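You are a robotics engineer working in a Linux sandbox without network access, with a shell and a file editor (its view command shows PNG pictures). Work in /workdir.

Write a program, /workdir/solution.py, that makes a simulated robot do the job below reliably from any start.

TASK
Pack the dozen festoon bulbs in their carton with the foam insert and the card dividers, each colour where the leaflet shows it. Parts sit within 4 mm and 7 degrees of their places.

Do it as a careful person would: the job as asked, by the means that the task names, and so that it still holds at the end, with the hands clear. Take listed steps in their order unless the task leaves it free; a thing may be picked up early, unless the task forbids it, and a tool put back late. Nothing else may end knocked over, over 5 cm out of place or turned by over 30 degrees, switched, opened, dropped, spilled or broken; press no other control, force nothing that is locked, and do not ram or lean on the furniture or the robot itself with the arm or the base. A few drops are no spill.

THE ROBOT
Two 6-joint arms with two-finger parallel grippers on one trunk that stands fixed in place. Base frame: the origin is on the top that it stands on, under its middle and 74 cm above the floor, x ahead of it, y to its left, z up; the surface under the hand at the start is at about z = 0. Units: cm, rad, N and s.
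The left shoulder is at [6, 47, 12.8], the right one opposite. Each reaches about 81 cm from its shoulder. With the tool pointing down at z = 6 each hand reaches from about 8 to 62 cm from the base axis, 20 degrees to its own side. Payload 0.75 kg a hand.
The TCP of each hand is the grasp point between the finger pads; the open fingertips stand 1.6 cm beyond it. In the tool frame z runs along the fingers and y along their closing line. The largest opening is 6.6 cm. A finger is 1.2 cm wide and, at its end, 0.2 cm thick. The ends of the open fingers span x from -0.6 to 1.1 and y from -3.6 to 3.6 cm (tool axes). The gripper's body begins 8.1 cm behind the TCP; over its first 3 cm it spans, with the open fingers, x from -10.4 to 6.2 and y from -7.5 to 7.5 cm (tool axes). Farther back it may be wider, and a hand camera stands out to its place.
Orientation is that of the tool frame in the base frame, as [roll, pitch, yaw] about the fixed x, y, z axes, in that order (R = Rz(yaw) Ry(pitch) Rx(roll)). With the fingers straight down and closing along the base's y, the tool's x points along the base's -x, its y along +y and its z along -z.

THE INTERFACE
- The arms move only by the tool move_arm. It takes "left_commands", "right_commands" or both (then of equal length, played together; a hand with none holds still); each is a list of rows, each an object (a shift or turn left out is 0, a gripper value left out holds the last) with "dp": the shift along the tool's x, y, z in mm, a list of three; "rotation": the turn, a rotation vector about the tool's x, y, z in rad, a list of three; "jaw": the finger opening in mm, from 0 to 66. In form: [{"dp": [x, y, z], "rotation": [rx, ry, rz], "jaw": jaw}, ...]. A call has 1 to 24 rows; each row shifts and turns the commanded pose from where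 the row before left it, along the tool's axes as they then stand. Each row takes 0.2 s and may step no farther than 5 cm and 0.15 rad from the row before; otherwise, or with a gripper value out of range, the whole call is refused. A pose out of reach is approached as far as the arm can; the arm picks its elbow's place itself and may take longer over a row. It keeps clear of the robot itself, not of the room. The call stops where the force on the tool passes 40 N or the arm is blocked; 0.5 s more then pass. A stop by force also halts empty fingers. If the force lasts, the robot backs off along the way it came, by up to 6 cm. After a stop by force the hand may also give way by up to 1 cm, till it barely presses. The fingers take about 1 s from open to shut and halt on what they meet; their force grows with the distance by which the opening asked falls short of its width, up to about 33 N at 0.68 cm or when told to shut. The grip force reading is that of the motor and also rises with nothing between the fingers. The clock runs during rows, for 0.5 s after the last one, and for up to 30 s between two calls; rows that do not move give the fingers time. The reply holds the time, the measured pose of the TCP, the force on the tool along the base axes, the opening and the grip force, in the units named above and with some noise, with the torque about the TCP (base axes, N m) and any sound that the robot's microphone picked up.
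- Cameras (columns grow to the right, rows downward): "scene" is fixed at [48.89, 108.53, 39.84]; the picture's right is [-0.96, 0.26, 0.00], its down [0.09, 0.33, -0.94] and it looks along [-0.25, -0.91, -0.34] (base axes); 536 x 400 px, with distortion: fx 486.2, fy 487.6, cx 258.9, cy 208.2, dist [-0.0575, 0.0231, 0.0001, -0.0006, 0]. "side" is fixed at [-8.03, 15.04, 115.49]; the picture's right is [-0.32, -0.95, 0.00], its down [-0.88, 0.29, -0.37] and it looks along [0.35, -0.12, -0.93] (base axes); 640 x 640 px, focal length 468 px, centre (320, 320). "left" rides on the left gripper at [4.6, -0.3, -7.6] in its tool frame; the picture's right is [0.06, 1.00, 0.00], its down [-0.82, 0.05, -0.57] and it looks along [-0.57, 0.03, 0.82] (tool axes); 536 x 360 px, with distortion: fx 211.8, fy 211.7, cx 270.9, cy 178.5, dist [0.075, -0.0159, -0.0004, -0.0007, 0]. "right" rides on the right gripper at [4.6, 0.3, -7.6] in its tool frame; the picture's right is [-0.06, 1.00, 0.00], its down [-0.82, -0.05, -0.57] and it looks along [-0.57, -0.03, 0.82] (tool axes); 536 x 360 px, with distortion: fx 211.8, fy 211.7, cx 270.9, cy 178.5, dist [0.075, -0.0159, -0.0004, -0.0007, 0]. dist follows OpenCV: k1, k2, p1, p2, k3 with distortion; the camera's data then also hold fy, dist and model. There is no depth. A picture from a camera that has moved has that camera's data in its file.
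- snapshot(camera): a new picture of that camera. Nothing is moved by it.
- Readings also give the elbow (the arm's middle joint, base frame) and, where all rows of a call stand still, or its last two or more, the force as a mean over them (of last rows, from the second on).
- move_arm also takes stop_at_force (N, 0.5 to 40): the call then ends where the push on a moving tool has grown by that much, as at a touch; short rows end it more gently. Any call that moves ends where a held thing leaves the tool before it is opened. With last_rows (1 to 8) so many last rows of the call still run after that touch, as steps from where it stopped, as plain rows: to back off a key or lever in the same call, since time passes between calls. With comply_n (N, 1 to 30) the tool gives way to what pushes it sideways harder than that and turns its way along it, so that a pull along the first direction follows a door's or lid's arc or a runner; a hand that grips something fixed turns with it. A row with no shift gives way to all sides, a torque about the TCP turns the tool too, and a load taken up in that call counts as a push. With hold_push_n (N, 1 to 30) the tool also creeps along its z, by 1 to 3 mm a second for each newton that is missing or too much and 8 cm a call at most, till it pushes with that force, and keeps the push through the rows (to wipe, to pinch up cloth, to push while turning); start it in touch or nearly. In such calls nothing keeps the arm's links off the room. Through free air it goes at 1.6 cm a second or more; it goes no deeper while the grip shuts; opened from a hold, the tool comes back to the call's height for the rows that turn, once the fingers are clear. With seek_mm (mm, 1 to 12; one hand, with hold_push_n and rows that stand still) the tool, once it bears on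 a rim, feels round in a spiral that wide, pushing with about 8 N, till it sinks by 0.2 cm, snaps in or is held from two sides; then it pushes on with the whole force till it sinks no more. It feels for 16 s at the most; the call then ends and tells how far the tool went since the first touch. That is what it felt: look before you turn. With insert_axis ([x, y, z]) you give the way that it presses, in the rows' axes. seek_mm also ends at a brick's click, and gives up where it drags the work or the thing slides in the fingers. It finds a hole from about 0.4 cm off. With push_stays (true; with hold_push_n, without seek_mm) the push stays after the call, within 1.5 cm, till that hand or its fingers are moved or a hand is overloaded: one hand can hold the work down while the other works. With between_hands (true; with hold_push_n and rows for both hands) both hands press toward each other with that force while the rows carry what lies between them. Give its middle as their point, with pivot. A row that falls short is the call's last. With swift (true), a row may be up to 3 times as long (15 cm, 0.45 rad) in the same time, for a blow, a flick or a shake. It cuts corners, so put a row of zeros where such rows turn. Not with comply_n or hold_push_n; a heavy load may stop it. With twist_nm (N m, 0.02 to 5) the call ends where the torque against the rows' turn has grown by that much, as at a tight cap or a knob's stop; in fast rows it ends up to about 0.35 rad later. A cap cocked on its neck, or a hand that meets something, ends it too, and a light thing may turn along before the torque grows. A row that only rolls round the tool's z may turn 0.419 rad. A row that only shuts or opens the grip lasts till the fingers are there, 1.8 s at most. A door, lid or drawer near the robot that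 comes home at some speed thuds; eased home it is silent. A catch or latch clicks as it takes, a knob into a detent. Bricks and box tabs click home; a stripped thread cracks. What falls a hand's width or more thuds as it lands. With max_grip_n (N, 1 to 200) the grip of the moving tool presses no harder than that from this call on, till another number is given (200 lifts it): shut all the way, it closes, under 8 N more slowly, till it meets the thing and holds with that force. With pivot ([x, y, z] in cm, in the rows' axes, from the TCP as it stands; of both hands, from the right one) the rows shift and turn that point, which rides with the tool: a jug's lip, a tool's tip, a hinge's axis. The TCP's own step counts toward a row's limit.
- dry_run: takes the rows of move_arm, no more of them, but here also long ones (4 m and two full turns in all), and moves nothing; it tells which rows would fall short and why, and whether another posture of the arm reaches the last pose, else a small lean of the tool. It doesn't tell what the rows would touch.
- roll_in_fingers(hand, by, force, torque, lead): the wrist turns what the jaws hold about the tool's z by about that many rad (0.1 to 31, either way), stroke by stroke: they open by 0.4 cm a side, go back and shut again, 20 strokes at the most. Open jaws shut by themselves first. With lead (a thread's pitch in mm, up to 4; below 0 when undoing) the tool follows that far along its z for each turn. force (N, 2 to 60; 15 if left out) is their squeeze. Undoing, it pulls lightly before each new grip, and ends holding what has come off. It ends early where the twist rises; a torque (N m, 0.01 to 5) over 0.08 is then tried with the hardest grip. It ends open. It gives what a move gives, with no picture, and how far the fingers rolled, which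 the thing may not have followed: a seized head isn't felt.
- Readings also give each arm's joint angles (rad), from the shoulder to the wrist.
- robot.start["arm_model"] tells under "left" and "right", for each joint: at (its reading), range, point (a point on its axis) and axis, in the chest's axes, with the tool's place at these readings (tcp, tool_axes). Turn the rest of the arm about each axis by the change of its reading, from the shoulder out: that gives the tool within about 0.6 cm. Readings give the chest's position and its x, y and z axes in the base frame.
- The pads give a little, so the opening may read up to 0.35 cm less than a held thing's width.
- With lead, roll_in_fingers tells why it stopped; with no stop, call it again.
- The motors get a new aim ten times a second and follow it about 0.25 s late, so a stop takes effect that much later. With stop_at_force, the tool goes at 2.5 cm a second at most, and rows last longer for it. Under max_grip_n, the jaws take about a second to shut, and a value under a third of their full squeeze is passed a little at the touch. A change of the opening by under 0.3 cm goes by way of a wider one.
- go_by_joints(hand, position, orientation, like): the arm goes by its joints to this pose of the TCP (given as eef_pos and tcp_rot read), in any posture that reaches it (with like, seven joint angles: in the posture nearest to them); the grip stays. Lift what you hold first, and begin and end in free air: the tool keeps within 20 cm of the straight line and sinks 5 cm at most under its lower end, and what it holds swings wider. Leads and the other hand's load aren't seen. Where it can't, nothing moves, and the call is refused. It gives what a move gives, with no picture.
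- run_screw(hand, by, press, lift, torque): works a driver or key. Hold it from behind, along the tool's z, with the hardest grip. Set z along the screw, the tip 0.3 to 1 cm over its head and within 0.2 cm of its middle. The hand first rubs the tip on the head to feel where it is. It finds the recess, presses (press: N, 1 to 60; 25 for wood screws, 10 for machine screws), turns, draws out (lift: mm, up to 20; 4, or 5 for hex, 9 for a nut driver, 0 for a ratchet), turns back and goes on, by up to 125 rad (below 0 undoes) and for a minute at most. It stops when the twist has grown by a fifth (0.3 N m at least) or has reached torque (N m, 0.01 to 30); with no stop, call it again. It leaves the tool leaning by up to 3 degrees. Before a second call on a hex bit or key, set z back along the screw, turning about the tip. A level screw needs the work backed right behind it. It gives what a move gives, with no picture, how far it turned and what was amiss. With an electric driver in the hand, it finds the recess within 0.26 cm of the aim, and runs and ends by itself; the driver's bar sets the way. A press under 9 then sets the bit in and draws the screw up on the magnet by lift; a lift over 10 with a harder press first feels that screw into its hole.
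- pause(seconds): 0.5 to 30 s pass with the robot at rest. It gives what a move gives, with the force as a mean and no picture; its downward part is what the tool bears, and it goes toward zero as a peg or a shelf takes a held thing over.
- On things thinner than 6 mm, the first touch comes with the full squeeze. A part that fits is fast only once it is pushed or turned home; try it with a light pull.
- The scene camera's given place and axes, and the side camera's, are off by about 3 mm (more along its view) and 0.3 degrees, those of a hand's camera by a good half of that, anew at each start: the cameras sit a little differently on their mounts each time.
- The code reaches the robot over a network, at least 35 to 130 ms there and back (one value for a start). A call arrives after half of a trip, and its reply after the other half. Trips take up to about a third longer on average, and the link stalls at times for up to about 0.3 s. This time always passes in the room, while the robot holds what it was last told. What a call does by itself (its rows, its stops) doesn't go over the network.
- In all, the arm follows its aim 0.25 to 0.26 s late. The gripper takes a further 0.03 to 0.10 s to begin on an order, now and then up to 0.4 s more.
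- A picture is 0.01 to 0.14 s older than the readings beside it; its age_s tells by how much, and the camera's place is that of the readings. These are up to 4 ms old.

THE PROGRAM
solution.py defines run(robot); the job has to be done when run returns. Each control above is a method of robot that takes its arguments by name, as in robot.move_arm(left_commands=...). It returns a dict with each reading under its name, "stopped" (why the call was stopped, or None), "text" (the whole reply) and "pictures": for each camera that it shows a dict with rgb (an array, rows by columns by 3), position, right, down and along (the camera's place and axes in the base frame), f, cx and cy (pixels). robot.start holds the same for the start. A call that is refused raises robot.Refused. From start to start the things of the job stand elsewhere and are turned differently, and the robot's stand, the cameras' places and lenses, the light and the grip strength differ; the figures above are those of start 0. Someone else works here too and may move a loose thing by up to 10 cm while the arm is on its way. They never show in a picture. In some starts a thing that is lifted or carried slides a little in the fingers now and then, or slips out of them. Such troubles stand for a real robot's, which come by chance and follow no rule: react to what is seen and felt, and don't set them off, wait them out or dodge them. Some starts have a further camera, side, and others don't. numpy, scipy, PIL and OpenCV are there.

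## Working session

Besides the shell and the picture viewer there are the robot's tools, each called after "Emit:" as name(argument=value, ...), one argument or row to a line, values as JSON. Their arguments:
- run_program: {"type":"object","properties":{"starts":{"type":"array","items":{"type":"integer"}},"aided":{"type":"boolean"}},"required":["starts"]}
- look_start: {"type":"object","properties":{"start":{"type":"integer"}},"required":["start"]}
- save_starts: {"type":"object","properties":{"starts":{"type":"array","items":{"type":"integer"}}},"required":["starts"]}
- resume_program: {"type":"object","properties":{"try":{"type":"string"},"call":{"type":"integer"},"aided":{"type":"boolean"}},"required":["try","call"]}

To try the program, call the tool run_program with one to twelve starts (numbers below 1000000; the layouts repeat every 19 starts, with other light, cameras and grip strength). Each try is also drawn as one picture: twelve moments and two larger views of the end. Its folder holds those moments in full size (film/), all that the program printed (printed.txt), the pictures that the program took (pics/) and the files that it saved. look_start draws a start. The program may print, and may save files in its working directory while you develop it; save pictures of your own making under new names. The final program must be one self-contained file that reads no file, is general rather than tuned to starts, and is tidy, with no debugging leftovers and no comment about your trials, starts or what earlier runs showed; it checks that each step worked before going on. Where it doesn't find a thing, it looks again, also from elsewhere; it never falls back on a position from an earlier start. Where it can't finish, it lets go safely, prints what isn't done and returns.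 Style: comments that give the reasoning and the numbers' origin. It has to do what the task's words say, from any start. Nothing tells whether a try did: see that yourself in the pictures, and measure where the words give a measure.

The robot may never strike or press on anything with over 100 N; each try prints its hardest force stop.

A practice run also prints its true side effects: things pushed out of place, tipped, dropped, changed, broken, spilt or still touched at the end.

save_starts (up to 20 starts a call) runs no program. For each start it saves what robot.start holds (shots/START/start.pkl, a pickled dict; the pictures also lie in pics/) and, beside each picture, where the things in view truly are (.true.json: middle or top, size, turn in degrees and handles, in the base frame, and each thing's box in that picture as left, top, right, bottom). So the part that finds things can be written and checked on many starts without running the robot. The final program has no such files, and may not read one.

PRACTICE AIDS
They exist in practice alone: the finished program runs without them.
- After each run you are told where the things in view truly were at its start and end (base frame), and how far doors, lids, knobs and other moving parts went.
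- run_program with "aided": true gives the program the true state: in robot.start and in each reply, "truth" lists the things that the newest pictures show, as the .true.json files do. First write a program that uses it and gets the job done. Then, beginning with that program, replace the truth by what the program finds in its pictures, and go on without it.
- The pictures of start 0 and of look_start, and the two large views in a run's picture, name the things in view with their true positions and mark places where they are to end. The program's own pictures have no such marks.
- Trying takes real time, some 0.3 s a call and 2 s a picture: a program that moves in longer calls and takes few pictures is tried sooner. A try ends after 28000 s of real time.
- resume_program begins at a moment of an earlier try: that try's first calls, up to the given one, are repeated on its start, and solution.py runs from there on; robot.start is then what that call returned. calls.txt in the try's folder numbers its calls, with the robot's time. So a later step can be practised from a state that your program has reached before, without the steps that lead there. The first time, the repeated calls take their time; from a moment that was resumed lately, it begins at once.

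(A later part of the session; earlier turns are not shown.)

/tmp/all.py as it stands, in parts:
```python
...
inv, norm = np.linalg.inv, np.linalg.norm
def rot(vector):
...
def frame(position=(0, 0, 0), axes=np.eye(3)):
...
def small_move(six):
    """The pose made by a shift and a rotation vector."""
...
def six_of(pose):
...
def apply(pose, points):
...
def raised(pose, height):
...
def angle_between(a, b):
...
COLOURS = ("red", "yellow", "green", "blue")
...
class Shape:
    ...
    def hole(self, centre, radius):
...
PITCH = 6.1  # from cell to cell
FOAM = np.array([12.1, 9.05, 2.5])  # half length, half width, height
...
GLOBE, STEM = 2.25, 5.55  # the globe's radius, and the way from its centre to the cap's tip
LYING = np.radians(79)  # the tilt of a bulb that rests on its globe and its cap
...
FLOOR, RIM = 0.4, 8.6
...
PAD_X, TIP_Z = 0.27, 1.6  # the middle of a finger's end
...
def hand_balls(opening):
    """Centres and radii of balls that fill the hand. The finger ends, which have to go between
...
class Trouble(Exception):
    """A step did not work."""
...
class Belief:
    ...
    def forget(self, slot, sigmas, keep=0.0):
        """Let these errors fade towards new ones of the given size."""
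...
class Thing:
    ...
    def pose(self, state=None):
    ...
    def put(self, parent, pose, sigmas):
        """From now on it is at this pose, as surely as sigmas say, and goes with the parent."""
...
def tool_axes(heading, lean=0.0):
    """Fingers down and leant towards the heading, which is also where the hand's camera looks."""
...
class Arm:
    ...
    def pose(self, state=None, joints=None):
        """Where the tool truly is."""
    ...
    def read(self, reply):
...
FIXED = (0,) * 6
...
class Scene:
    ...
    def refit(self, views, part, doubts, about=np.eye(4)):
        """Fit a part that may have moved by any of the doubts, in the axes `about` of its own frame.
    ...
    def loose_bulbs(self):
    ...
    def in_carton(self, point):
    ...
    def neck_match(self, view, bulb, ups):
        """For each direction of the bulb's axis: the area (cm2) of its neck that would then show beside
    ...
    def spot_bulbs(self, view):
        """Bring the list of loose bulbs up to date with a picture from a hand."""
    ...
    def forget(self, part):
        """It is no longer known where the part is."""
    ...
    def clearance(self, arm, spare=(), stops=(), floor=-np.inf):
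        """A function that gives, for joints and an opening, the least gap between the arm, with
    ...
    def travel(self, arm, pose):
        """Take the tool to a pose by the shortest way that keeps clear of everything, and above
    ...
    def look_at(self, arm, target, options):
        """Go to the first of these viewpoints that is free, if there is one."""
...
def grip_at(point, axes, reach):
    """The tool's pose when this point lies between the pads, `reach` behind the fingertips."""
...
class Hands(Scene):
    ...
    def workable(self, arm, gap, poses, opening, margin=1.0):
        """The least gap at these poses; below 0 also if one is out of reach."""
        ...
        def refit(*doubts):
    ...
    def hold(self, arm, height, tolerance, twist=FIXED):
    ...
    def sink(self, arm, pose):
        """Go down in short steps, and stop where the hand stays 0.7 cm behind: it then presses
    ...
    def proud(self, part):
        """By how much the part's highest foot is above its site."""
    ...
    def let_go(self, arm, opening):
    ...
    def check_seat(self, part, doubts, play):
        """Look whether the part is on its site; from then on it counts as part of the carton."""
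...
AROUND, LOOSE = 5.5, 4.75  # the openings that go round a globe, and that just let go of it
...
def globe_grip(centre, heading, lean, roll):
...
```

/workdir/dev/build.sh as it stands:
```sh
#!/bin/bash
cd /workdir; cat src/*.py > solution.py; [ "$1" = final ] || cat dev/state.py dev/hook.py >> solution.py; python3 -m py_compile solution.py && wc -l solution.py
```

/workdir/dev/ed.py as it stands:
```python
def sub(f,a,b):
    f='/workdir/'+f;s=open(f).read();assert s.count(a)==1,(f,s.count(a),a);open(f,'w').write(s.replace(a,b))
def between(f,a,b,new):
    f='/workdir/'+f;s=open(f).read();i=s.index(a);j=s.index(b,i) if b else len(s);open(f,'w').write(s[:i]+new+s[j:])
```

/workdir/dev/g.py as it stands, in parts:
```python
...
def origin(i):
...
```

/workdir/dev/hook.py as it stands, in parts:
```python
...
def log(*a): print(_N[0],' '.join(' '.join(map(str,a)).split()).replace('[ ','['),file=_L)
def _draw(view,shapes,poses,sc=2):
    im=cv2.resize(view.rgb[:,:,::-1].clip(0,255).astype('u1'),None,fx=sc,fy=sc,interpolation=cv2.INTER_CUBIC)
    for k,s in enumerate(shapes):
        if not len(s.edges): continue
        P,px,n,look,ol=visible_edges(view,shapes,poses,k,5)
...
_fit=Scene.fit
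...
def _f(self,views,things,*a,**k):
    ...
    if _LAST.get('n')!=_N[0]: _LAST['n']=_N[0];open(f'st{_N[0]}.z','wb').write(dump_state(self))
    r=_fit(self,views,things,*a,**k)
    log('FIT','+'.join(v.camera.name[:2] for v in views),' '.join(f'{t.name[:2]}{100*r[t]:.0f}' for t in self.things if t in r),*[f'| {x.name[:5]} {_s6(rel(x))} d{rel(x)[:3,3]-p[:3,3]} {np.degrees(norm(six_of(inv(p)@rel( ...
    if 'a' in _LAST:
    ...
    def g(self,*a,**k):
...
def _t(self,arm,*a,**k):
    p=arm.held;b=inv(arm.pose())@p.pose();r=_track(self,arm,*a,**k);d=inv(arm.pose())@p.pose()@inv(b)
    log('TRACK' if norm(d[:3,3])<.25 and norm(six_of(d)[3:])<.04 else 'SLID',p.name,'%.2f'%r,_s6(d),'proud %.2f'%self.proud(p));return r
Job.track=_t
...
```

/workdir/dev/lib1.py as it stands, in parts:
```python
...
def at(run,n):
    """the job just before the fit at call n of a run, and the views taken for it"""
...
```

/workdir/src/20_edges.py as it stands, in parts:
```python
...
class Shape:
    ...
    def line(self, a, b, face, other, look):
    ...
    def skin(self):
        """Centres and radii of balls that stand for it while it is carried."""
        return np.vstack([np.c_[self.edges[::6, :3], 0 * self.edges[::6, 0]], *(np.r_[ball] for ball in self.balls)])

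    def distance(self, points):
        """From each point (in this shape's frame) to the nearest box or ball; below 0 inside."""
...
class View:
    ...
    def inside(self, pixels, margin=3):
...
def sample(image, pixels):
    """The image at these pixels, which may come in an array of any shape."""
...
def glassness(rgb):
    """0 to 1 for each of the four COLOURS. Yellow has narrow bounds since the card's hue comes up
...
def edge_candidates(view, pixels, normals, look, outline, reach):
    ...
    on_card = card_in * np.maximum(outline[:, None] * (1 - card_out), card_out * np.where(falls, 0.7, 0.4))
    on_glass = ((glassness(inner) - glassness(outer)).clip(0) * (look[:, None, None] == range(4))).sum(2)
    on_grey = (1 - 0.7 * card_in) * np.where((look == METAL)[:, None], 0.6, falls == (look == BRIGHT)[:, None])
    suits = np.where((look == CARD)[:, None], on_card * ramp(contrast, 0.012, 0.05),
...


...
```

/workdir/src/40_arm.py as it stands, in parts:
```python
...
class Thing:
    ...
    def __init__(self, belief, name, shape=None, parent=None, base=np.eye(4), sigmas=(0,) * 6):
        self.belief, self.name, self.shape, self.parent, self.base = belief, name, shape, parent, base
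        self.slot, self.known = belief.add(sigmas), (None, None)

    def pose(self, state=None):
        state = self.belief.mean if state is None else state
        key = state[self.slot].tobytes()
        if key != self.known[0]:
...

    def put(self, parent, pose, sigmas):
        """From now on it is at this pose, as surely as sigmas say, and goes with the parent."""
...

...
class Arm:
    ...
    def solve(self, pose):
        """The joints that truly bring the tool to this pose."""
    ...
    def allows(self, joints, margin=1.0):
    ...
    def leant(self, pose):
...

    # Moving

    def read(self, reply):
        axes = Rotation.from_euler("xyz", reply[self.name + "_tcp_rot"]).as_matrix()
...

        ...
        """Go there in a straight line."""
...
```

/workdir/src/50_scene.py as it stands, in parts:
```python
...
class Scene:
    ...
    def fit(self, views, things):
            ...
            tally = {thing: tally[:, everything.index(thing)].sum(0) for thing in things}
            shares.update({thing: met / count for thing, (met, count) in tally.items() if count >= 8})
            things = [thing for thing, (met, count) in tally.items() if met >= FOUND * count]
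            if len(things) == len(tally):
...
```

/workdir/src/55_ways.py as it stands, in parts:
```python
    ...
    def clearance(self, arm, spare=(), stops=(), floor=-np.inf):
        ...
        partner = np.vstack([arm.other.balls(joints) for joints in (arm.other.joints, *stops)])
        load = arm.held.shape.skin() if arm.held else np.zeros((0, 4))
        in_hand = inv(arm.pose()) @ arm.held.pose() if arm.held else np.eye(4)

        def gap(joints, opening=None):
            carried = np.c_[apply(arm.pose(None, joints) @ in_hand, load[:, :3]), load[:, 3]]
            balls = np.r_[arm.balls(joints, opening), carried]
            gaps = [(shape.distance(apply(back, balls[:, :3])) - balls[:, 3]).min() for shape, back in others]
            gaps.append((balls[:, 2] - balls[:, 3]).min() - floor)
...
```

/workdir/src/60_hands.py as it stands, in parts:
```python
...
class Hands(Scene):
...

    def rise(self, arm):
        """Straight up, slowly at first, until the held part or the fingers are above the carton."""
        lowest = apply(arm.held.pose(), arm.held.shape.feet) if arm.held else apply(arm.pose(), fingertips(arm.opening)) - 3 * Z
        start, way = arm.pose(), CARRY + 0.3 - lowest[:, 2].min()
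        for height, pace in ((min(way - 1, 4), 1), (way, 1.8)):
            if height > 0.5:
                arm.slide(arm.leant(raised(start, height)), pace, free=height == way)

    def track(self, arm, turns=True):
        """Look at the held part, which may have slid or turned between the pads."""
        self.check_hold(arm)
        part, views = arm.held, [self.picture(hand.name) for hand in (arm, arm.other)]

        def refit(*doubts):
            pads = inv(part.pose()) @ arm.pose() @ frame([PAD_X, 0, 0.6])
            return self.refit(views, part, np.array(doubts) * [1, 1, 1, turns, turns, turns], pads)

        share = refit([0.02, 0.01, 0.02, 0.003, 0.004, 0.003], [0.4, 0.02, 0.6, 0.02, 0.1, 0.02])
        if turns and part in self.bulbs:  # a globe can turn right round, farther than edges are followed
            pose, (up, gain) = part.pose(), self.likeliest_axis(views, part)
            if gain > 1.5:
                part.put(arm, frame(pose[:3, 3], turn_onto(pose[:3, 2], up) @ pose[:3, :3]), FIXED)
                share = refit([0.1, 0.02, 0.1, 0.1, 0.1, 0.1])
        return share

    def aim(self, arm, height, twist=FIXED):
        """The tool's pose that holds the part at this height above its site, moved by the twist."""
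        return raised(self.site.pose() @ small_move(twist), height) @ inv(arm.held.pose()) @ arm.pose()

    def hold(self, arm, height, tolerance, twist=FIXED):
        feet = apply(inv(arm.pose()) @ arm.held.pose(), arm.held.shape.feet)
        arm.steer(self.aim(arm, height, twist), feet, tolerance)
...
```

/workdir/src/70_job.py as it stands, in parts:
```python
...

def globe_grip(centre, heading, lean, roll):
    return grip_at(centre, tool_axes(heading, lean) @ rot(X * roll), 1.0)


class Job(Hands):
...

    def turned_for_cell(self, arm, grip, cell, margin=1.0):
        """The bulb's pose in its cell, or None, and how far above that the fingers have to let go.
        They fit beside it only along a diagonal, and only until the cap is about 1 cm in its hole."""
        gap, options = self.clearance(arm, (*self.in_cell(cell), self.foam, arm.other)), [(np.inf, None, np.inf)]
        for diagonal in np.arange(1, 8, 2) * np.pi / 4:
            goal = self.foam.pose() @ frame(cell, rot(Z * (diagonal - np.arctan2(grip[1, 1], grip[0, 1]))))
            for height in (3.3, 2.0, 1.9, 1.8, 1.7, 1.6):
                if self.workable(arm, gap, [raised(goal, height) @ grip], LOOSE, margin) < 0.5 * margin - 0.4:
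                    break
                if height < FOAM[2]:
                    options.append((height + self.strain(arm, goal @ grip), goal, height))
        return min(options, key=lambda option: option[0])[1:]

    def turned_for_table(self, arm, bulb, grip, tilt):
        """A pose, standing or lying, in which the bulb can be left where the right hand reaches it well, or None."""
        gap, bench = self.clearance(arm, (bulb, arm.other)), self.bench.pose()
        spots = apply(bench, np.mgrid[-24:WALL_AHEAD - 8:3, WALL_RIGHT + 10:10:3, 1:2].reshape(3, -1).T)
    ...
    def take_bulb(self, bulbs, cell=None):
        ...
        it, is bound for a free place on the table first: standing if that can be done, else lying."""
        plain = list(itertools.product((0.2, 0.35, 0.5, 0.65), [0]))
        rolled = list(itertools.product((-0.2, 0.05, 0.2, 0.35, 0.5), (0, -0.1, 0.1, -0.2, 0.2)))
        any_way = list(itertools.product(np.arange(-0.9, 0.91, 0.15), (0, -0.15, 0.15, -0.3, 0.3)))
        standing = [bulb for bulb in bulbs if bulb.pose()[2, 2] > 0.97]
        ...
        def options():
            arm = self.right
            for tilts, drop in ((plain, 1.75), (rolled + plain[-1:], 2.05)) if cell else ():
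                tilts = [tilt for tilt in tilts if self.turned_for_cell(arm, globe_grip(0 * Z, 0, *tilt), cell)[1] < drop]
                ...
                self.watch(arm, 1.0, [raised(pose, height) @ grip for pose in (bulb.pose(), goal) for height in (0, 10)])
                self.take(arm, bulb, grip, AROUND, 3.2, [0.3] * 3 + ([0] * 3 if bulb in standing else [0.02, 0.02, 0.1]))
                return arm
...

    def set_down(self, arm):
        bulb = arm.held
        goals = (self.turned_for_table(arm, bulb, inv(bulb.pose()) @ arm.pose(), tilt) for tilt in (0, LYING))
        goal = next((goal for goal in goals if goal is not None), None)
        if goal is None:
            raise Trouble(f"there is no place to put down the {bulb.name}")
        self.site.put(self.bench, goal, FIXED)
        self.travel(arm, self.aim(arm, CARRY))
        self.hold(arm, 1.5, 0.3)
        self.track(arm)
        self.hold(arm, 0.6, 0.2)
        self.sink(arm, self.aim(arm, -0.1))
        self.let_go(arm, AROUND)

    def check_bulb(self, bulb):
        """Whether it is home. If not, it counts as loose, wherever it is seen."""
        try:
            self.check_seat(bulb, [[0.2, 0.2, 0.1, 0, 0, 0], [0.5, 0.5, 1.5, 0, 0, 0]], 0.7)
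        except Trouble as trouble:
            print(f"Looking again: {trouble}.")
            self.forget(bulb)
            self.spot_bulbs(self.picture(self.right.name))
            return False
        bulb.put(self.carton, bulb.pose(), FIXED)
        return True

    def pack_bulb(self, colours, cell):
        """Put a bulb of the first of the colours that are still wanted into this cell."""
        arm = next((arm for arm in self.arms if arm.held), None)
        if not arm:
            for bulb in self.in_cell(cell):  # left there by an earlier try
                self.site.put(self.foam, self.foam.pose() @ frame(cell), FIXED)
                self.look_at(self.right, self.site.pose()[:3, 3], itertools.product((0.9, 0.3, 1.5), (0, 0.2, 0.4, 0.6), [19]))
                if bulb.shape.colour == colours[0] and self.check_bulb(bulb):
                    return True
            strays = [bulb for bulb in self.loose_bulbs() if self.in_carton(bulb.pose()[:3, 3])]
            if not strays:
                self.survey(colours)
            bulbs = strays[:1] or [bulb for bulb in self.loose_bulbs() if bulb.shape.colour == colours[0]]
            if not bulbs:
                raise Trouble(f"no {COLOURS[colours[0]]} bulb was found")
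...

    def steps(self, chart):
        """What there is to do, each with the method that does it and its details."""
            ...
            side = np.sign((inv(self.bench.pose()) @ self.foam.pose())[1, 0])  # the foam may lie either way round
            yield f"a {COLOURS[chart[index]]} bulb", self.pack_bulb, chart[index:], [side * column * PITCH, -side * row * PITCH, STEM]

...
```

View /tmp/a.png

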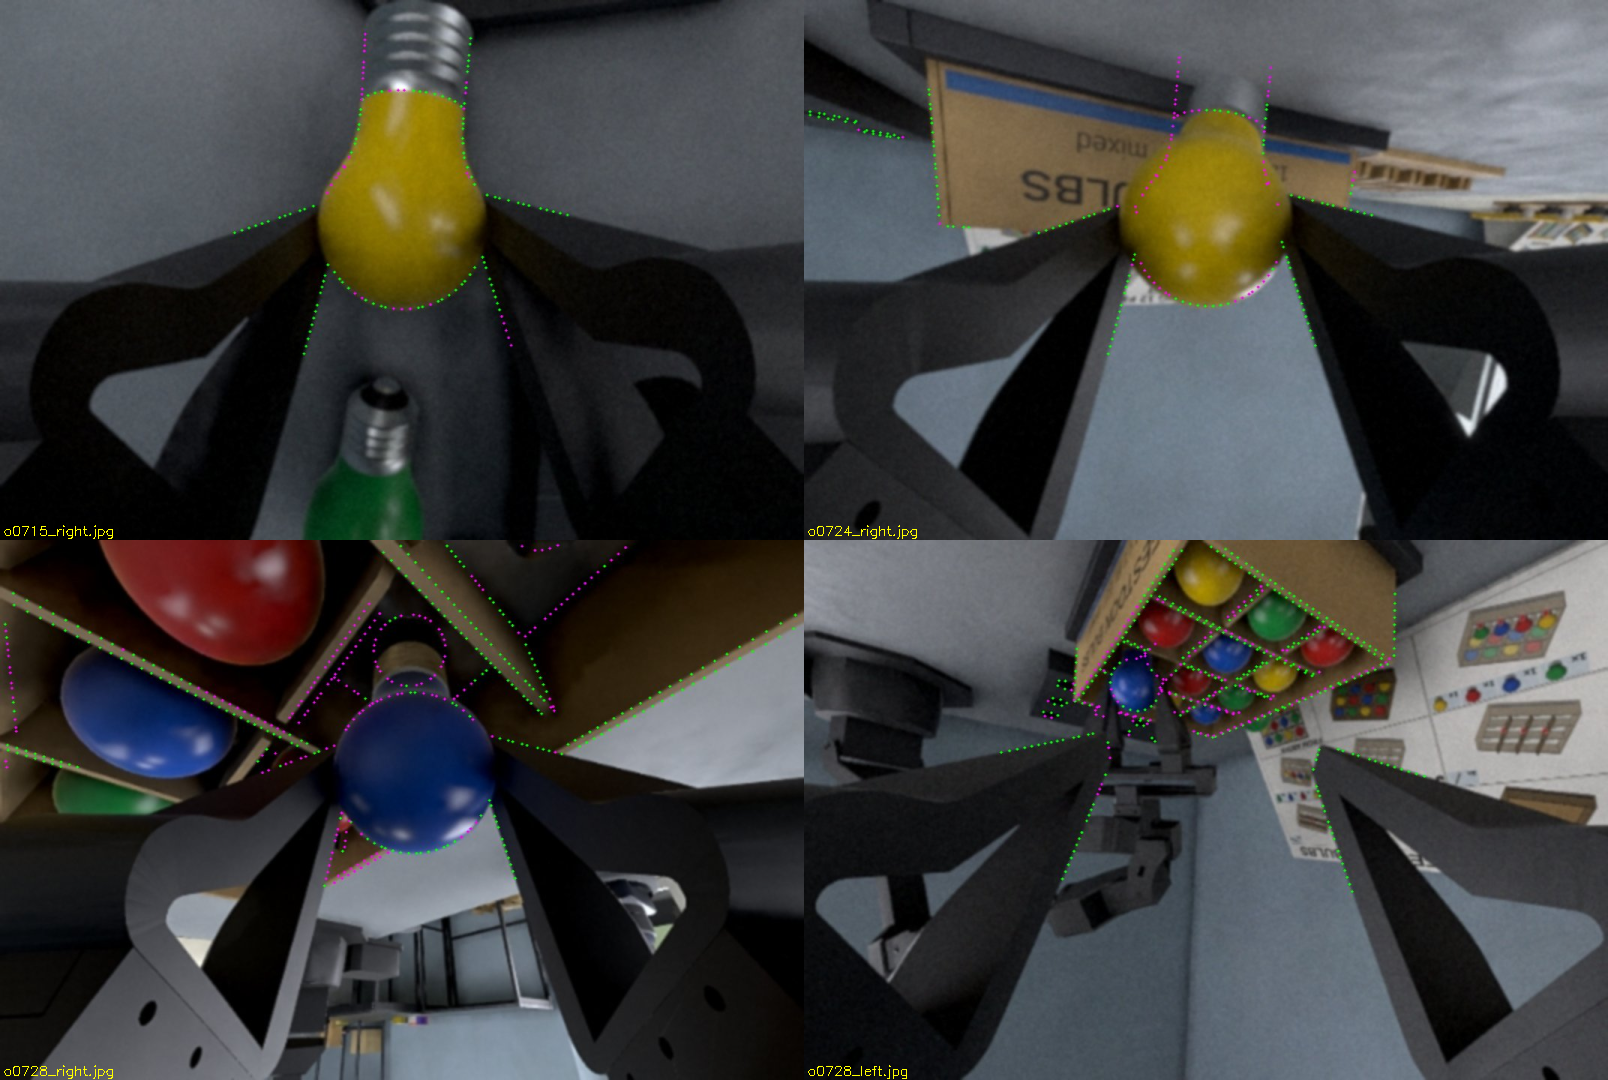

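```bash
cd /workdir && cat > /tmp/e.py <<'E'
exec(open('/workdir/dev/ed.py').read())
sub('src/20_edges.py','''    on_glass = ((glassness(inner) - glassness(outer)).clip(0) * (look[:, None, None] == range(4))).sum(2)
''','''    # A near globe's rim mirrors the grey room, so its colour is also looked for farther inside.
    glass, deeper = ((glassness(colours) * (look[:, None, None] == range(4))).sum(2)
                     for colours in (rgb, sample(view.rgb, line[:, :-4] - 3 * normals[:, None])))
    on_glass = (np.maximum(glass[:, :-4], 0.6 * deeper) - glass[:, 4:]).clip(0)
''')
E
python3 /tmp/e.py
cat > /tmp/t.py <<'E'
exec(open('/workdir/dev/lib1.py').read())
TAL=[]
_a2=align
def align(*a):
    r=_a2(*a);TAL.append(r[2]);return r
for s,n in ((34,724),(29,728),(29,870),(34,481),(34,485),(51,656),(35,649)):
    J,V=at(f'019_start{s}',n)
    a=next(a for a in J.arms if a.held);p=a.held;pose=p.pose();m,c=J.belief.mean.copy(),J.belief.cov.copy();out=''
    A=np.arange(-1.2,1.21,0.3)
    for t in A:
        J.belief.mean,J.belief.cov=m.copy(),c.copy()
        p.put(a,frame(pose[:3,3],rot(a.pose()[:3,1]*t)@pose[:3,:3]),FIXED);TAL.clear()
        pads = inv(p.pose()) @ a.pose() @ frame([PAD_X, 0, 0.6])
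        J.refit(V,p,[[0.4, 0.02, 0.6, 0.04, 0.12, 0.04]],pads);k=TAL[0][:,J.things.index(p)].sum(0)
        out+=f' | {t:.1f}>{six_of(inv(a.pose())@p.pose()@inv(pose)@a.pose())[4]:.2f} {k[0]}/{k[1]} {sum(J.neck_match(v,p,p.pose()[None,:3,2]) for v in V)[0]:.1f}'
    print(s,n,p.name,out)
E
OMP_NUM_THREADS=1 timeout 560 python3 /tmp/t.py
```

```text
34 724 yellow bulb  | -1.2>-1.20 34/83 -0.7 | -0.9>-0.71 76/101 2.0 | -0.6>-0.71 78/111 1.9 | -0.3>-0.67 59/113 2.4 | 0.0>-0.00 26/118 0.1 | 0.3>0.30 37/119 -0.9 | 0.6>0.60 41/125 -1.0 | 0.9>0.90 45/136 -0.1 | 1.2>1.20 38/112 0.4
29 728 blue bulb  | -1.2>-1.23 37/78 -2.1 | -0.9>-0.69 43/72 -2.3 | -0.6>-0.61 37/68 -2.2 | -0.3>-0.34 33/63 -1.4 | 0.0>-0.08 56/93 -1.0 | 0.3>0.30 42/102 -2.4 | 0.6>0.60 34/96 -2.9 | 0.9>0.90 33/105 -4.0 | 1.2>1.20 25/107 -4.4
29 870 blue bulb  | -1.2>-1.10 42/79 -2.2 | -0.9>-0.85 45/74 -2.3 | -0.6>-0.51 44/71 -1.9 | -0.3>-0.30 42/69 -1.2 | 0.0>-0.03 57/94 -0.9 | 0.3>0.01 53/108 -0.9 | 0.6>0.60 43/106 -2.5 | 0.9>0.90 33/100 -3.8 | 1.2>1.20 42/110 -4.4
34 481 green bulb  | -1.2>-1.06 47/74 1.5 | -0.9>-0.77 49/74 1.9 | -0.6>-0.38 41/74 1.0 | -0.3>-0.16 57/84 1.9 | 0.0>-0.02 57/87 1.6 | 0.3>0.03 46/106 1.7 | 0.6>0.59 45/112 -1.4 | 0.9>0.89 38/110 -3.7 | 1.2>1.19 32/108 -4.8
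34 485 green bulb  | -1.2>-1.14 48/75 1.9 | -0.9>-0.86 50/73 1.4 | -0.6>-0.55 45/70 1.1 | -0.3>-0.28 48/68 1.2 | 0.0>0.10 63/99 0.7 | 0.3>0.22 52/106 0.4 | 0.6>0.43 47/101 -1.1 | 0.9>0.90 35/101 -4.2 | 1.2>1.20 38/108 -4.9
51 656 yellow bulb  | -1.2>-1.16 36/75 -2.6 | -0.9>-1.02 47/70 -2.0 | -0.6>-0.46 43/67 -0.9 | -0.3>-0.28 38/63 -0.8 | 0.0>-0.03 58/88 -1.1 | 0.3>0.03 49/97 -1.1 | 0.6>0.60 36/95 -3.7 | 0.9>0.90 39/107 -5.0 | 1.2>1.20 32/118 -5.8
35 649 yellow bulb  | -1.2>-1.16 53/80 -2.5 | -0.9>-1.00 51/76 -2.0 | -0.6>-0.54 49/72 -1.0 | -0.3>-0.27 44/70 -0.8 | 0.0>-0.01 61/93 -0.8 | 0.3>0.02 49/109 -0.8 | 0.6>0.60 38/108 -3.9 | 0.9>0.90 42/115 -5.7 | 1.2>1.20 30/124 -6.7
```

```bash
cd /workdir && cat > /tmp/e.py <<'E'
exec(open('/workdir/dev/ed.py').read())
between('src/60_hands.py','    def rise(','    def aim(','''    def rise(self, arm):
        """Straight up, slowly at first, until the fingers and what they hold are above the carton.
        An empty hand goes 3 cm farther, to see what it has let go."""
        balls = np.r_[arm.balls(arm.joints)[13:], arm.load(arm.joints)]
        start, way = arm.pose(), CARRY + (0.3 if arm.held else 3.3) - (balls[:, 2] - balls[:, 3]).min()
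        for height, pace in ((min(way - 1, 4), 1), (way, 1.8)):
            if height > 1:
                arm.slide(arm.leant(raised(start, height)), pace, free=height == way)

    def track(self, arm, turns=True):
        """Look at the held part, which may have slid between the pads. Tells how far it has turned."""
        self.check_hold(arm)
        part, before = arm.held, arm.held.pose()
        views, slid = [self.picture(hand.name) for hand in (arm, arm.other)], [0.4, 0.02, 0.6, 0.02, 0.1, 0.02]

        def refit(*doubts):
            pads = inv(part.pose()) @ arm.pose() @ frame([PAD_X, 0, 0.6])
            return self.refit(views, part, np.array(doubts) * [1, 1, 1, turns, turns, turns], pads)

        def swung(angle):
            self.belief.mean[part.slot][3:] = angle * arm.pose()[:3, 1] @ part.pose()[:3, :3]
            # Points count here, not shares: a neck that is turned out of sight misses none.
            return (refit(slid) > FOUND) * part.met / 200

        if refit([0.02, 0.01, 0.02, 0.003, 0.004, 0.003], slid) < 0.5 and turns and part in self.bulbs:
            part.put(arm, part.pose(), FIXED)  # a globe can swing farther than edges are followed
            self.best_of(functools.partial(swung, angle) for angle in (0, -0.4, 0.4, -0.8, 0.8, -1.2, 1.2))
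            part.put(arm, part.pose(), FIXED)
        return angle_between(before[:3, 2], part.pose()[:3, 2])

''')
sub('src/50_scene.py','''            shares.update({thing: met / count for thing, (met, count) in tally.items() if count >= 8})
''','''            for thing, (thing.met, count) in tally.items():
                if count >= 8:
                    shares[thing] = thing.met / count
''')
sub('src/40_arm.py','''        self.slot, self.known = belief.add(sigmas), (None, None)
''','''        self.slot, self.known = belief.add(sigmas), (None, None)
        self.met = 0  # how many of its edge points the last fit met
''')
sub('src/20_edges.py','''        return np.vstack([np.c_[self.edges[::6, :3], 0 * self.edges[::6, 0]], *(np.r_[ball] for ball in self.balls)])''',
'''        points = np.r_[self.edges[::6, :3], self.feet]
        return np.vstack([np.c_[points, 0 * points[:, 0]], *(np.r_[ball] for ball in self.balls)])''')
sub('src/40_arm.py','''    # Moving

''','''    def load(self, joints):
        """The same for the part that it holds."""
        if not self.held:
            return np.zeros((0, 4))
        skin = self.held.shape.skin()
        return np.c_[apply(self.pose(None, joints) @ self.held.on_parent(), skin[:, :3]), skin[:, 3]]

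    # Moving

''')
between('src/40_arm.py','''    def pose(self, state=None):
        state = self.belief.mean if state is None else state
        key = state[self.slot]''','    def put(','''    def on_parent(self, state=None):
        errors = (self.belief.mean if state is None else state)[self.slot]
        if errors.tobytes() != self.known[0]:
            self.known = errors.tobytes(), small_move(errors)
        return self.base @ self.known[1]

    def pose(self, state=None):
        return self.on_parent(state) if self.parent is None else self.parent.pose(state) @ self.on_parent(state)

''')
sub('src/55_ways.py','''        load = arm.held.shape.skin() if arm.held else np.zeros((0, 4))
        in_hand = inv(arm.pose()) @ arm.held.pose() if arm.held else np.eye(4)
''','')
sub('src/55_ways.py','''            carried = np.c_[apply(arm.pose(None, joints) @ in_hand, load[:, :3]), load[:, 3]]
            balls = np.r_[arm.balls(joints, opening), carried]
''','''            balls = np.r_[arm.balls(joints, opening), arm.load(joints)]
''')
E
python3 /tmp/e.py; grep -E "> (take_bulb|set_down|let_go)" runs/019_start40/log.txt | cut -c1-50 | sed -n 20,30p
cat > /tmp/t.py <<'E'
exec(open('/workdir/dev/lib1.py').read())
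import re
L=open('/workdir/runs/019_start40/log.txt').read()
n=[int(x) for x in re.findall(r'(\d+) SEAT \w+ bulb',L)][7];print(n)
J,V=at('019_start40',n);a=J.right
for t in [J.carton,J.foam,*J.cards]: print(t.name,six_of(inv(J.carton.pose())@t.pose()))
print('bench',J.bench.pose()[:3,3],a.shoulder)
side = np.sign((inv(J.bench.pose()) @ J.foam.pose())[1, 0])
for row,col in ((-1,1.5),(0,1.5),(1,1.5),(-1,-1.5)):
  cell=[side*col*PITCH,-side*row*PITCH,STEM]
  for lean in (0.2,.35,.5,.65):
    grip=globe_grip(0*Z,0,lean,0);out=''
    for diagonal in np.arange(1, 8, 2) * np.pi / 4:
        goal = J.foam.pose() @ frame(cell, rot(Z * (diagonal - np.arctan2(grip[1, 1], grip[0, 1]))))
        q=a.solve(raised(goal,2.0)@grip)
        if not a.allows(q): out+=' | -';continue
        B=a.balls(q,LOOSE)
        D={t:t.shape.distance(apply(inv(t.pose()),B[:,:3]))-B[:,3] for t in J.things if t is not J.foam}
        t=min(D,key=lambda t:D[t].min());k=D[t].argmin()
        out+=f' | {t.name[:6]} {D[t].min():.2f} {hand_balls(4.8)[k-13] if k>=13 else k}'
    print(row,col,lean,out)
E
OMP_NUM_THREADS=1 timeout 560 python3 /tmp/t.py
```

```text
552 > let_go right 4.75 t=1264
558 > take_bulb t=1284
590 > let_go right 4.75 t=1347
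596 > take_bulb t=1361
614 > set_down right t=1395
623 > let_go right 5.5 t=1416
627 > take_bulb t=1422
641 > set_down right t=1455
649 > let_go right 5.5 t=1475
653 > take_bulb t=1481
667 > set_down right t=1514
596
carton [ 0.  0. -0. -0.  0. -0.]
foam insert [-0.067  0.081  0.405  0.     0.    -1.567]
long divider [ 3.121 -0.037  1.902 -0.01   0.012 -1.563]
long divider [-3.043  0.196  1.971  0.003 -0.005 -1.565]
short divider [-0.18  -6.02   2.928  0.006  0.001  0.004]
short divider [-0.011  0.118  2.941  0.005  0.001 -0.003]
short divider [-0.069  6.138  2.933 -0.016 -0.001 -0.009]
bench [36.167  3.197 -0.   ] [  6.   -47.01  12.8 ]
-1 1.5 0.2  | - | - | - | -
-1 1.5 0.35  | - | - | carton -0.12 [ 1.208  3.362 -0.15   0.   ] | -
-1 1.5 0.5  | - | - | carton -0.13 [ 1.208  3.362 -0.15   0.   ] | -
-1 1.5 0.65  | - | - | carton -0.12 [ 1.208  3.362 -0.15   0.   ] | -
0 1.5 0.2  | - | - | - | -
0 1.5 0.35  | - | - | - | -
0 1.5 0.5  | - | - | green  0.21 [ 0.77 -2.4   1.6   0.  ] | -
0 1.5 0.65  | - | - | green  0.22 [ 0.77 -2.4   1.6   0.  ] | -
1 1.5 0.2  | - | - | - | -
1 1.5 0.35  | - | - | - | -
1 1.5 0.5  | - | - | - | -
1 1.5 0.65  | - | - | long d 0.29 [1.02 3.04 0.6  0.  ] | -
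-1 -1.5 0.2  | carton 0.30 [-0.605 -3.255  0.1    0.   ] | carton 0.01 [ 1.208 -3.362 -0.15   0.   ] | carton -0.00 [ 1.208  3.362 -0.15   0.   ] | carton 0.09 [ 1.208  3.362 -0.15   0.   ]
-1 -1.5 0.35  | carton 0.40 [-0.605 -3.255  0.1    0.   ] | carton -0.04 [ 1.208 -3.362 -0.15   0.   ] | carton -0.05 [ 1.208  3.362 -0.15   0.   ] | carton -0.02 [ 1.27  3.47 -0.4   0.  ]
-1 -1.5 0.5  | short  0.41 [ 1.02 -3.04  0.6   0.  ] | carton -0.07 [ 1.208 -3.362 -0.15   0.   ] | carton -0.10 [ 1.27 -3.47 -0.4   0.  ] | carton -0.09 [ 1.27  3.47 -0.4   0.  ]
-1 -1.5 0.65  | - | carton -0.09 [ 1.72 -2.65 -0.9   0.  ] | carton -0.10 [ 1.72 -2.65 -0.9   0.  ] | carton -0.11 [ 1.72  2.65 -0.9   0.  ]
```

```bash
cd /workdir && cat > /tmp/e.py <<'E'
exec(open('/workdir/dev/ed.py').read())
between('src/70_job.py','    def turned_for_cell(','    def turned_for_table','''    def turned_for_cell(self, arm, grip, cell, margin=1.0):
        """The bulb's pose in its cell, or None, and how far above that the fingers have to let go.
        They fit beside it only along a diagonal, and only until the cap is about 1 cm in its hole.
        The hole's play lets it tip by 0.05 rad, which takes a finger 0.3 cm away from a high wall."""
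        gap, options = self.clearance(arm, (*self.in_cell(cell), self.foam, arm.other)), [(np.inf, None, np.inf)]
        for diagonal, tip in itertools.product(np.arange(1, 8, 2) * np.pi / 4, (0, -0.05, 0.05)):
            axes = rot(Z * diagonal) @ rot(Y * tip) @ rot(-Z * np.arctan2(grip[1, 1], grip[0, 1]))
            goal = self.foam.pose() @ frame(cell, axes) @ frame(STEM * Z)
            for height in (3.3, 2.0, 1.9, 1.8, 1.7, 1.6):
                if self.workable(arm, gap, [raised(goal, height) @ grip], LOOSE, margin) < 0.5 * margin - 0.4:
                    break
                if height < FOAM[2]:
                    options.append((height + 3 * abs(tip) + self.strain(arm, goal @ grip), goal, height))
        return min(options, key=lambda option: option[0])[1:]

''')
sub('src/70_job.py','-side * row * PITCH, STEM]','-side * row * PITCH, 0]')
E
python3 /tmp/e.py
cat > /tmp/t.py <<'E'
exec(open('/workdir/dev/lib1.py').read())
print(np.array([origin(i)[:2] for i in range(38)]).T)
J,V=at('019_start40',596);a=J.right
side = np.sign((inv(J.bench.pose()) @ J.foam.pose())[1, 0]);b=J.bench.base.copy()
for off in (0,1.5,3):
  J.bench.base=frame([off,off,0])@b
  for row,col in ((-1,1.5),(0,1.5),(1,1.5),(1,.5),(-1,-1.5),(0,-.5)):
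    cell=[side*col*PITCH,-side*row*PITCH,0];T=J.things
    J.things=[t for t in T if t not in J.bulbs or norm((t.pose()[:3,3]-apply(J.foam.pose(),cell))[:2])>3]
    t0=time.time();R=[J.turned_for_cell(a,globe_grip(0*Z,0,lean,0),cell) for lean in (0.2,.35,.5,.65,.8)]
    print(off,row,col,[(h,g is not None and round(angle_between(g[:3,2],Z),2)) for g,h in R],'%.2f'%(time.time()-t0));J.things=T
E
OMP_NUM_THREADS=1 timeout 560 python3 /tmp/t.py
```

```text
[[ 31.  36.  36.  36.  36.  36.  36.  36.  36.  36.  36.  31.  36.  36.  36.  36.  36.  36.  36.  31.  36.  36.  36.  36.  36.  36.  36.  36.  36.  36.  31.  36.  36.
   36.  36.  36.  36.  36.]
 [  0.   0.   0.  -5.  -5.  -5.   0.  -5. -10.  -5.  -5.   0.   0.  -5.  -5. -10.  -5.  -5.  -5.   0.   0.   0.  -5.  -5.  -5.   0.  -5. -10.  -5.  -5.   0.   0.  -5.
   -5. -10.  -5.  -5.  -5.]]
0 -1 1.5 [(inf, False), (inf, False), (inf, False), (inf, False), (inf, False)] 0.10
0 0 1.5 [(inf, False), (inf, False), (1.6, 0.0), (1.7, 0.0), (1.8, 0.0)] 0.15
0 1 1.5 [(inf, False), (inf, False), (inf, False), (1.8, 0.0), (1.9, 0.0)] 0.11
0 1 0.5 [(inf, False), (1.7, 0.05), (1.6, 0.0), (1.8, 0.0), (1.9, 0.0)] 0.16
0 -1 -1.5 [(1.6, 0.0), (1.6, 0.0), (inf, False), (inf, False), (inf, False)] 0.29
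0 0 -0.5 [(1.6, 0.0), (1.6, 0.0), (1.7, 0.0), (1.6, 0.0), (1.8, 0.0)] 0.48
1.5 -1 1.5 [(inf, False), (inf, False), (inf, False), (inf, False), (inf, False)] 0.10
1.5 0 1.5 [(inf, False), (inf, False), (inf, False), (1.7, 0.0), (1.8, 0.0)] 0.12
1.5 1 1.5 [(inf, False), (inf, False), (inf, False), (inf, False), (1.9, 0.0)] 0.09
1.5 1 0.5 [(inf, False), (inf, False), (1.6, 0.0), (1.8, 0.0), (1.9, 0.0)] 0.14
1.5 -1 -1.5 [(1.6, 0.0), (1.6, 0.0), (inf, False), (inf, False), (inf, False)] 0.29
1.5 0 -0.5 [(1.6, 0.0), (1.6, 0.0), (1.7, 0.0), (1.6, 0.0), (1.8, 0.0)] 0.37
3 -1 1.5 [(inf, False), (inf, False), (inf, False), (inf, False), (inf, False)] 0.09
3 0 1.5 [(inf, False), (inf, False), (inf, False), (inf, False), (1.8, 0.0)] 0.09
3 1 1.5 [(inf, False), (inf, False), (inf, False), (inf, False), (inf, False)] 0.06
3 1 0.5 [(inf, False), (inf, False), (inf, False), (1.8, 0.0), (1.9, 0.0)] 0.10
3 -1 -1.5 [(1.6, 0.0), (2.0, 0.05), (inf, False), (inf, False), (inf, False)] 0.26
3 0 -0.5 [(1.6, 0.0), (1.6, 0.0), (1.7, 0.0), (1.8, 0.0), (1.8, 0.0)] 0.26
```

```bash
cd /workdir && cat > /tmp/t.py <<'E'
exec(open('/workdir/dev/lib1.py').read())
J,V=at('019_start40',596);a=J.right
side = np.sign((inv(J.bench.pose()) @ J.foam.pose())[1, 0])
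cell=[side*1.5*PITCH,side*PITCH,0]
for lean,roll in ((.35,0),(.35,.2),(.35,-.2),(.5,0)):
  grip=globe_grip(0*Z,0,lean,roll)
  for tip in (0,-.05,.05):
   for dd in (-.15,0,.15):
    diagonal=5*np.pi/4+dd;out=''
    axes = rot(Z * diagonal) @ rot(Y * tip) @ rot(-Z * np.arctan2(grip[1, 1], grip[0, 1]))
    goal = J.foam.pose() @ frame(cell, axes) @ frame(STEM * Z)
    for h in (3.3,2.0,1.8):
        q=a.solve(raised(goal,h)@grip)
        B=a.balls(q,LOOSE)
        D={t:t.shape.distance(apply(inv(t.pose()),B[:,:3]))-B[:,3] for t in J.things if t is not J.foam}
        t=min(D,key=lambda t:D[t].min());k=D[t].argmin()
        out+=f' | {"" if a.allows(q) else "X"}{t.name[:6]} {D[t].min():.2f} {apply(inv(J.carton.pose()),B[k,:3]).round(1)}'
    if roll==0 or dd==0: print(lean,roll,tip,dd,out)
E
OMP_NUM_THREADS=1 timeout 560 python3 /tmp/t.py
```

```text
0.35 0 0 -0.15  | Xcarton 0.50 [-7.2 11.9  8.7] | Xcarton -0.01 [-9.3 11.2  8.6] | Xcarton -0.03 [-9.3 11.2  8.4]
0.35 0 0 0  | Xcarton 0.60 [-8.9 10.8  9. ] | carton -0.12 [-9.4 10.8  8.3] | carton -0.12 [-9.4 10.8  8.1]
0.35 0 0 0.15  | carton 0.43 [-8.9 10.5  8.8] | carton -0.14 [-9.4 10.3  8.1] | carton -0.14 [-9.4 10.3  7.9]
0.35 0 -0.05 -0.15  | Xcarton 0.73 [-7.  11.6  8.6] | short  0.04 [-4.8  6.3  7.3] | short  -0.05 [-4.8  6.3  7.1]
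0.35 0 -0.05 0  | carton 0.84 [-8.7 10.7  9.1] | carton 0.10 [-9.2 10.6  8.5] | carton -0.05 [-9.3 10.5  8.5]
0.35 0 -0.05 0.15  | carton 0.68 [-8.7 10.3  8.9] | carton -0.07 [-9.3 10.1  8.5] | carton -0.07 [-9.3 10.1  8.3]
0.35 0 0.05 -0.15  | Xcarton 0.41 [-9.1 11.   8.9] | Xcarton -0.08 [-9.4 10.4  8.5] | Xcarton -0.08 [-9.4 10.4  8.3]
0.35 0 0.05 0  | Xcarton 0.36 [-9.  11.   8.8] | Xcarton -0.14 [-9.4 11.   8. ] | Xcarton -0.14 [-9.4 11.   7.8]
0.35 0 0.05 0.15  | Xcarton 0.18 [-9.1 10.6  8.6] | carton -0.11 [-9.4  9.7  8.3] | carton -0.11 [-9.4  9.7  8.1]
0.35 0.2 0 0  | Xcarton 0.07 [-9.4 10.1  8.6] | Xcarton -0.12 [-9.4  9.6  8.1] | Xcarton -0.14 [-9.4  9.6  7.9]
0.35 0.2 -0.05 0  | Xcarton 0.41 [-9.1 10.4  8.9] | Xcarton -0.14 [-9.4 10.6  8.1] | Xcarton -0.14 [-9.4 10.6  7.9]
0.35 0.2 0.05 0  | Xcarton -0.08 [-9.5  9.8  8.2] | Xcarton -0.14 [-9.4  9.4  7.4] | Xcarton -0.29 [-9.8 10.6  8.9]
0.35 -0.2 0 0  | carton 0.76 [-7.5 11.7  9. ] | short  0.07 [-4.6  6.4  7.3] | short  0.01 [-4.6  6.2  7.3]
0.35 -0.2 -0.05 0  | long d 0.76 [-3.8  7.9  7.9] | short  -0.10 [-4.4  6.3  7.2] | short  -0.10 [-4.4  6.3  7. ]
0.35 -0.2 0.05 0  | carton 0.53 [-7.7 11.9  8.9] | carton -0.01 [-9.4 11.   8.6] | carton -0.10 [-9.4 11.   8.4]
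0.5 0 0 -0.15  | carton 0.47 [-7.  11.8  8.6] | carton -0.09 [-9.4 11.2  8.4] | carton -0.11 [-9.4 10.1  8.4]
0.5 0 0 0  | carton 0.56 [-8.8 10.9  8.9] | carton -0.13 [-9.4 10.7  8.2] | carton -0.13 [-9.4 10.7  8. ]
0.5 0 0 0.15  | carton 0.40 [-9.  10.5  8.9] | carton -0.13 [-9.4 10.3  8. ] | carton -0.13 [-9.4 10.3  7.8]
0.5 0 -0.05 -0.15  | carton 0.69 [-6.9 11.6  8.7] | short  -0.00 [-4.7  6.4  7.3] | carton -0.05 [-9.4 10.9  8.5]
0.5 0 -0.05 0  | carton 0.79 [-8.6 10.7  9. ] | carton -0.05 [-9.4 10.5  8.5] | carton -0.13 [-9.4 10.5  8.3]
0.5 0 -0.05 0.15  | carton 0.65 [-8.8 10.3  9. ] | carton -0.11 [-9.4 10.1  8.3] | carton -0.11 [-9.4 10.1  8.1]
0.5 0 0.05 -0.15  | carton 0.27 [-7.3 12.1  8.7] | carton -0.11 [-9.4 10.5  8.3] | carton -0.11 [-9.4 10.5  8.1]
0.5 0 0.05 0  | carton 0.32 [-9.  11.1  8.7] | carton -0.14 [-9.4 11.   7.8] | carton -0.14 [-9.4 11.   7.6]
0.5 0 0.05 0.15  | carton 0.17 [-9.2 10.6  8.7] | carton -0.10 [-9.4 10.6  7.6] | carton -0.10 [-9.4 10.6  7.4]
```

```bash
cd /workdir && cat > /tmp/e.py <<'E'
exec(open('/workdir/dev/ed.py').read())
sub('src/70_job.py','''def globe_grip(centre, heading, lean, roll):
    return grip_at(centre, tool_axes(heading, lean) @ rot(X * roll), 1.0)''','''def globe_grip(centre, heading, lean, roll):
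    """A shallow grip: the pads spread towards their roots, so a globe that slides goes deeper."""
    return grip_at(centre, tool_axes(heading, lean) @ rot(X * roll), 0.7)''')
sub('src/70_job.py','(3.3, 2.0, 1.9, 1.8, 1.7, 1.6)','(3.3, 2.2, 2.0, 1.9, 1.8, 1.7, 1.6)')
sub('src/70_job.py','AROUND, 3.2, [0.3]','AROUND, 3.0, [0.3]')
sub('src/70_job.py','''        plain = list(itertools.product((0.2, 0.35, 0.5, 0.65), [0]))
        rolled = list(itertools.product((-0.2, 0.05, 0.2, 0.35, 0.5), (0, -0.1, 0.1, -0.2, 0.2)))
''','''        plain = list(itertools.product((0.2, 0.35, 0.5, 0.65), [0]))
        rolled = list(itertools.product((-0.2, 0.05, 0.2, 0.35, 0.5, 0.65, 0.8), (0, -0.1, 0.1, -0.2, 0.2)))
''')
sub('src/70_job.py','((plain, 1.75), (rolled + plain[-1:], 2.05))','((plain, 1.75), (rolled, 1.95), (rolled, 2.25))')
between('src/70_job.py','    def set_down(','    def steps(','''    def set_down(self, arm):
        bulb = arm.held
        goals = (self.turned_for_table(arm, bulb, inv(bulb.pose()) @ arm.pose(), tilt) for tilt in (0, LYING))
        goal = next((goal for goal in goals if goal is not None), None)
        if goal is None:
            raise Trouble(f"there is no place to put down the {bulb.name}")
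        self.site.put(self.bench, goal, FIXED)
        self.travel(arm, self.aim(arm, CARRY))
        self.hold(arm, 1.5, 0.3)
        if self.track(arm) < 0.15:  # else it has turned between the pads, and needs a new plan
            self.hold(arm, 0.6, 0.2)
            self.sink(arm, self.aim(arm, -0.1))
            self.let_go(arm, AROUND)

    def check_bulb(self, bulb, cell):
        """Whether it is home. If not, it counts as loose, wherever it is seen."""
        self.site.put(self.foam, self.foam.pose() @ frame(cell + STEM * Z), FIXED)
        try:
            self.check_seat(bulb, [[0.2, 0.2, 0.1, 0, 0, 0], [0.5, 0.5, 1.5, 0, 0, 0]], 0.7)
        except Trouble as trouble:
            print(f"Looking again: {trouble}.")
            self.forget(bulb)
            self.spot_bulbs(self.picture(self.right.name))
            return False
        bulb.put(self.carton, bulb.pose(), FIXED)
        return True

    def pack_bulb(self, colours, cell):
        """Put a bulb of the first of the colours that are still wanted into this cell."""
        arm = next((arm for arm in self.arms if arm.held), None)
        if not arm:
            for bulb in self.in_cell(cell):  # left there by an earlier try
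                self.look_at(self.right, bulb.pose()[:3, 3], itertools.product((0.9, 0.3, 1.5), (0, 0.2, 0.4, 0.6), [19]))
                if bulb.shape.colour == colours[0] and self.check_bulb(bulb, cell):
                    return True
            strays = [bulb for bulb in self.loose_bulbs() if self.in_carton(bulb.pose()[:3, 3])]
            if not strays:
                self.survey(colours)
            bulbs = strays[:1] or [bulb for bulb in self.loose_bulbs() if bulb.shape.colour == colours[0]]
            if not bulbs:
                raise Trouble(f"no {COLOURS[colours[0]]} bulb was found")
            arm = self.take_bulb(bulbs, cell if bulbs[0].shape.colour == colours[0] else None)
        bulb = arm.held
        plans = (self.turned_for_cell(arm, inv(bulb.pose()) @ arm.pose(), cell, margin) for margin in (1, 0.6))
        goal, height = next((plan for plan in plans if plan[0] is not None), (None, None))
        if goal is None or self.site.parent is self.bench:
            self.set_down(arm)
            return False
        self.site.put(self.foam, goal, FIXED)
        self.travel(arm, arm.leant(self.aim(arm, CARRY - FLOOR)))
        # If it has turned between the pads, the plan is made anew.
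        if self.track(arm) > 0.06:
            return False
        self.hold(arm, FOAM[2] + 0.7, 0.25)
        if self.track(arm) > 0.15:
            return False
        self.hold(arm, FOAM[2] + 0.3, 0.08)
        self.sink(arm, self.aim(arm, height))
        self.track(arm, turns=False)  # the cap is out of sight now
        if self.proud(bulb) > max(FOAM[2] - 0.2, height + 0.3):
            raise Trouble(f"the {bulb.name} did not enter its hole")
        self.let_go(arm, LOOSE)  # it slides down the rest of the hole
        return self.check_bulb(bulb, cell)

''')
sub('dev/hook.py',"p.name,'%.2f'%r,","p.name,'%.2f'%_LAST['share'].get(p,0),")
sub('dev/hook.py',"    r=_fit(self,views,things,*a,**k)\n","    r=_LAST['share']=_fit(self,views,things,*a,**k)\n")
E
python3 /tmp/e.py
cat > /tmp/t.py <<'E'
exec(open('/workdir/dev/lib1.py').read())
J,V=at('019_start40',596);a=J.right
side = np.sign((inv(J.bench.pose()) @ J.foam.pose())[1, 0]);b=J.bench.base.copy()
for off in ((0,0),(1,1),(0,-5),(0,-10),(-5,0)):
  J.bench.base=frame([*off,0])@b
  for row,col in ((-1,1.5),(1,1.5),(-1,.5),(1,-1.5)):
    cell=[side*col*PITCH,-side*row*PITCH,0];T=J.things
    J.things=[t for t in T if t not in J.bulbs or norm((t.pose()[:3,3]-apply(J.foam.pose(),cell))[:2])>3]
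    t0=time.time();R=[J.turned_for_cell(a,globe_grip(0*Z,0,lean,0),cell) for lean in (0.2,.35,.5,.65,.8)]
    print(off,row,col,*[f'{h}/{angle_between(g[:3,2],Z):.2f}' if g is not None else '-' for g,h in R]);J.things=T
E
OMP_NUM_THREADS=1 timeout 560 python3 /tmp/t.py; awk '/fingers did not get round/{print $1}' runs/019_start29/log.txt | head -1
```

```text
(0, 0) -1 1.5 - 1.9/0.05 2.2/0.05 - -
(0, 0) 1 1.5 - - - 1.7/0.00 1.7/0.00
(0, 0) -1 0.5 1.6/0.00 1.6/0.00 1.6/0.00 1.6/0.00 1.7/0.00
(0, 0) 1 -1.5 1.7/0.00 1.6/0.00 1.6/0.00 1.7/0.00 1.8/0.00
(1, 1) -1 1.5 - - 2.2/0.05 - -
(1, 1) 1 1.5 - - - - 1.7/0.00
(1, 1) -1 0.5 1.6/0.05 1.6/0.05 1.6/0.00 1.6/0.00 1.7/0.00
(1, 1) 1 -1.5 1.7/0.00 1.6/0.00 1.6/0.00 2.0/0.05 2.2/0.05
(0, -5) -1 1.5 1.7/0.05 1.6/0.00 1.6/0.00 1.6/0.00 1.7/0.00
(0, -5) 1 1.5 - - 1.6/0.00 1.7/0.00 1.7/0.00
(0, -5) -1 0.5 1.6/0.00 1.6/0.00 1.6/0.00 1.6/0.00 1.7/0.00
(0, -5) 1 -1.5 1.7/0.00 1.6/0.00 1.6/0.00 1.7/0.00 1.8/0.00
(0, -10) -1 1.5 1.6/0.00 1.6/0.00 1.6/0.00 1.6/0.00 1.7/0.00
(0, -10) 1 1.5 1.6/0.05 1.6/0.00 1.6/0.00 1.7/0.00 1.7/0.00
(0, -10) -1 0.5 1.6/0.00 1.6/0.00 1.6/0.00 1.6/0.00 1.7/0.00
(0, -10) 1 -1.5 1.7/0.00 1.6/0.00 1.6/0.00 1.7/0.00 1.8/0.00
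(-5, 0) -1 1.5 - 1.9/0.05 1.8/0.05 1.6/0.00 1.7/0.00
(-5, 0) 1 1.5 - - 1.6/0.00 1.7/0.00 1.7/0.00
(-5, 0) -1 0.5 1.6/0.00 1.6/0.00 1.6/0.00 1.6/0.00 1.7/0.00
(-5, 0) 1 -1.5 1.7/0.00 1.6/0.00 1.6/0.00 1.7/0.00 1.8/0.00
663
```

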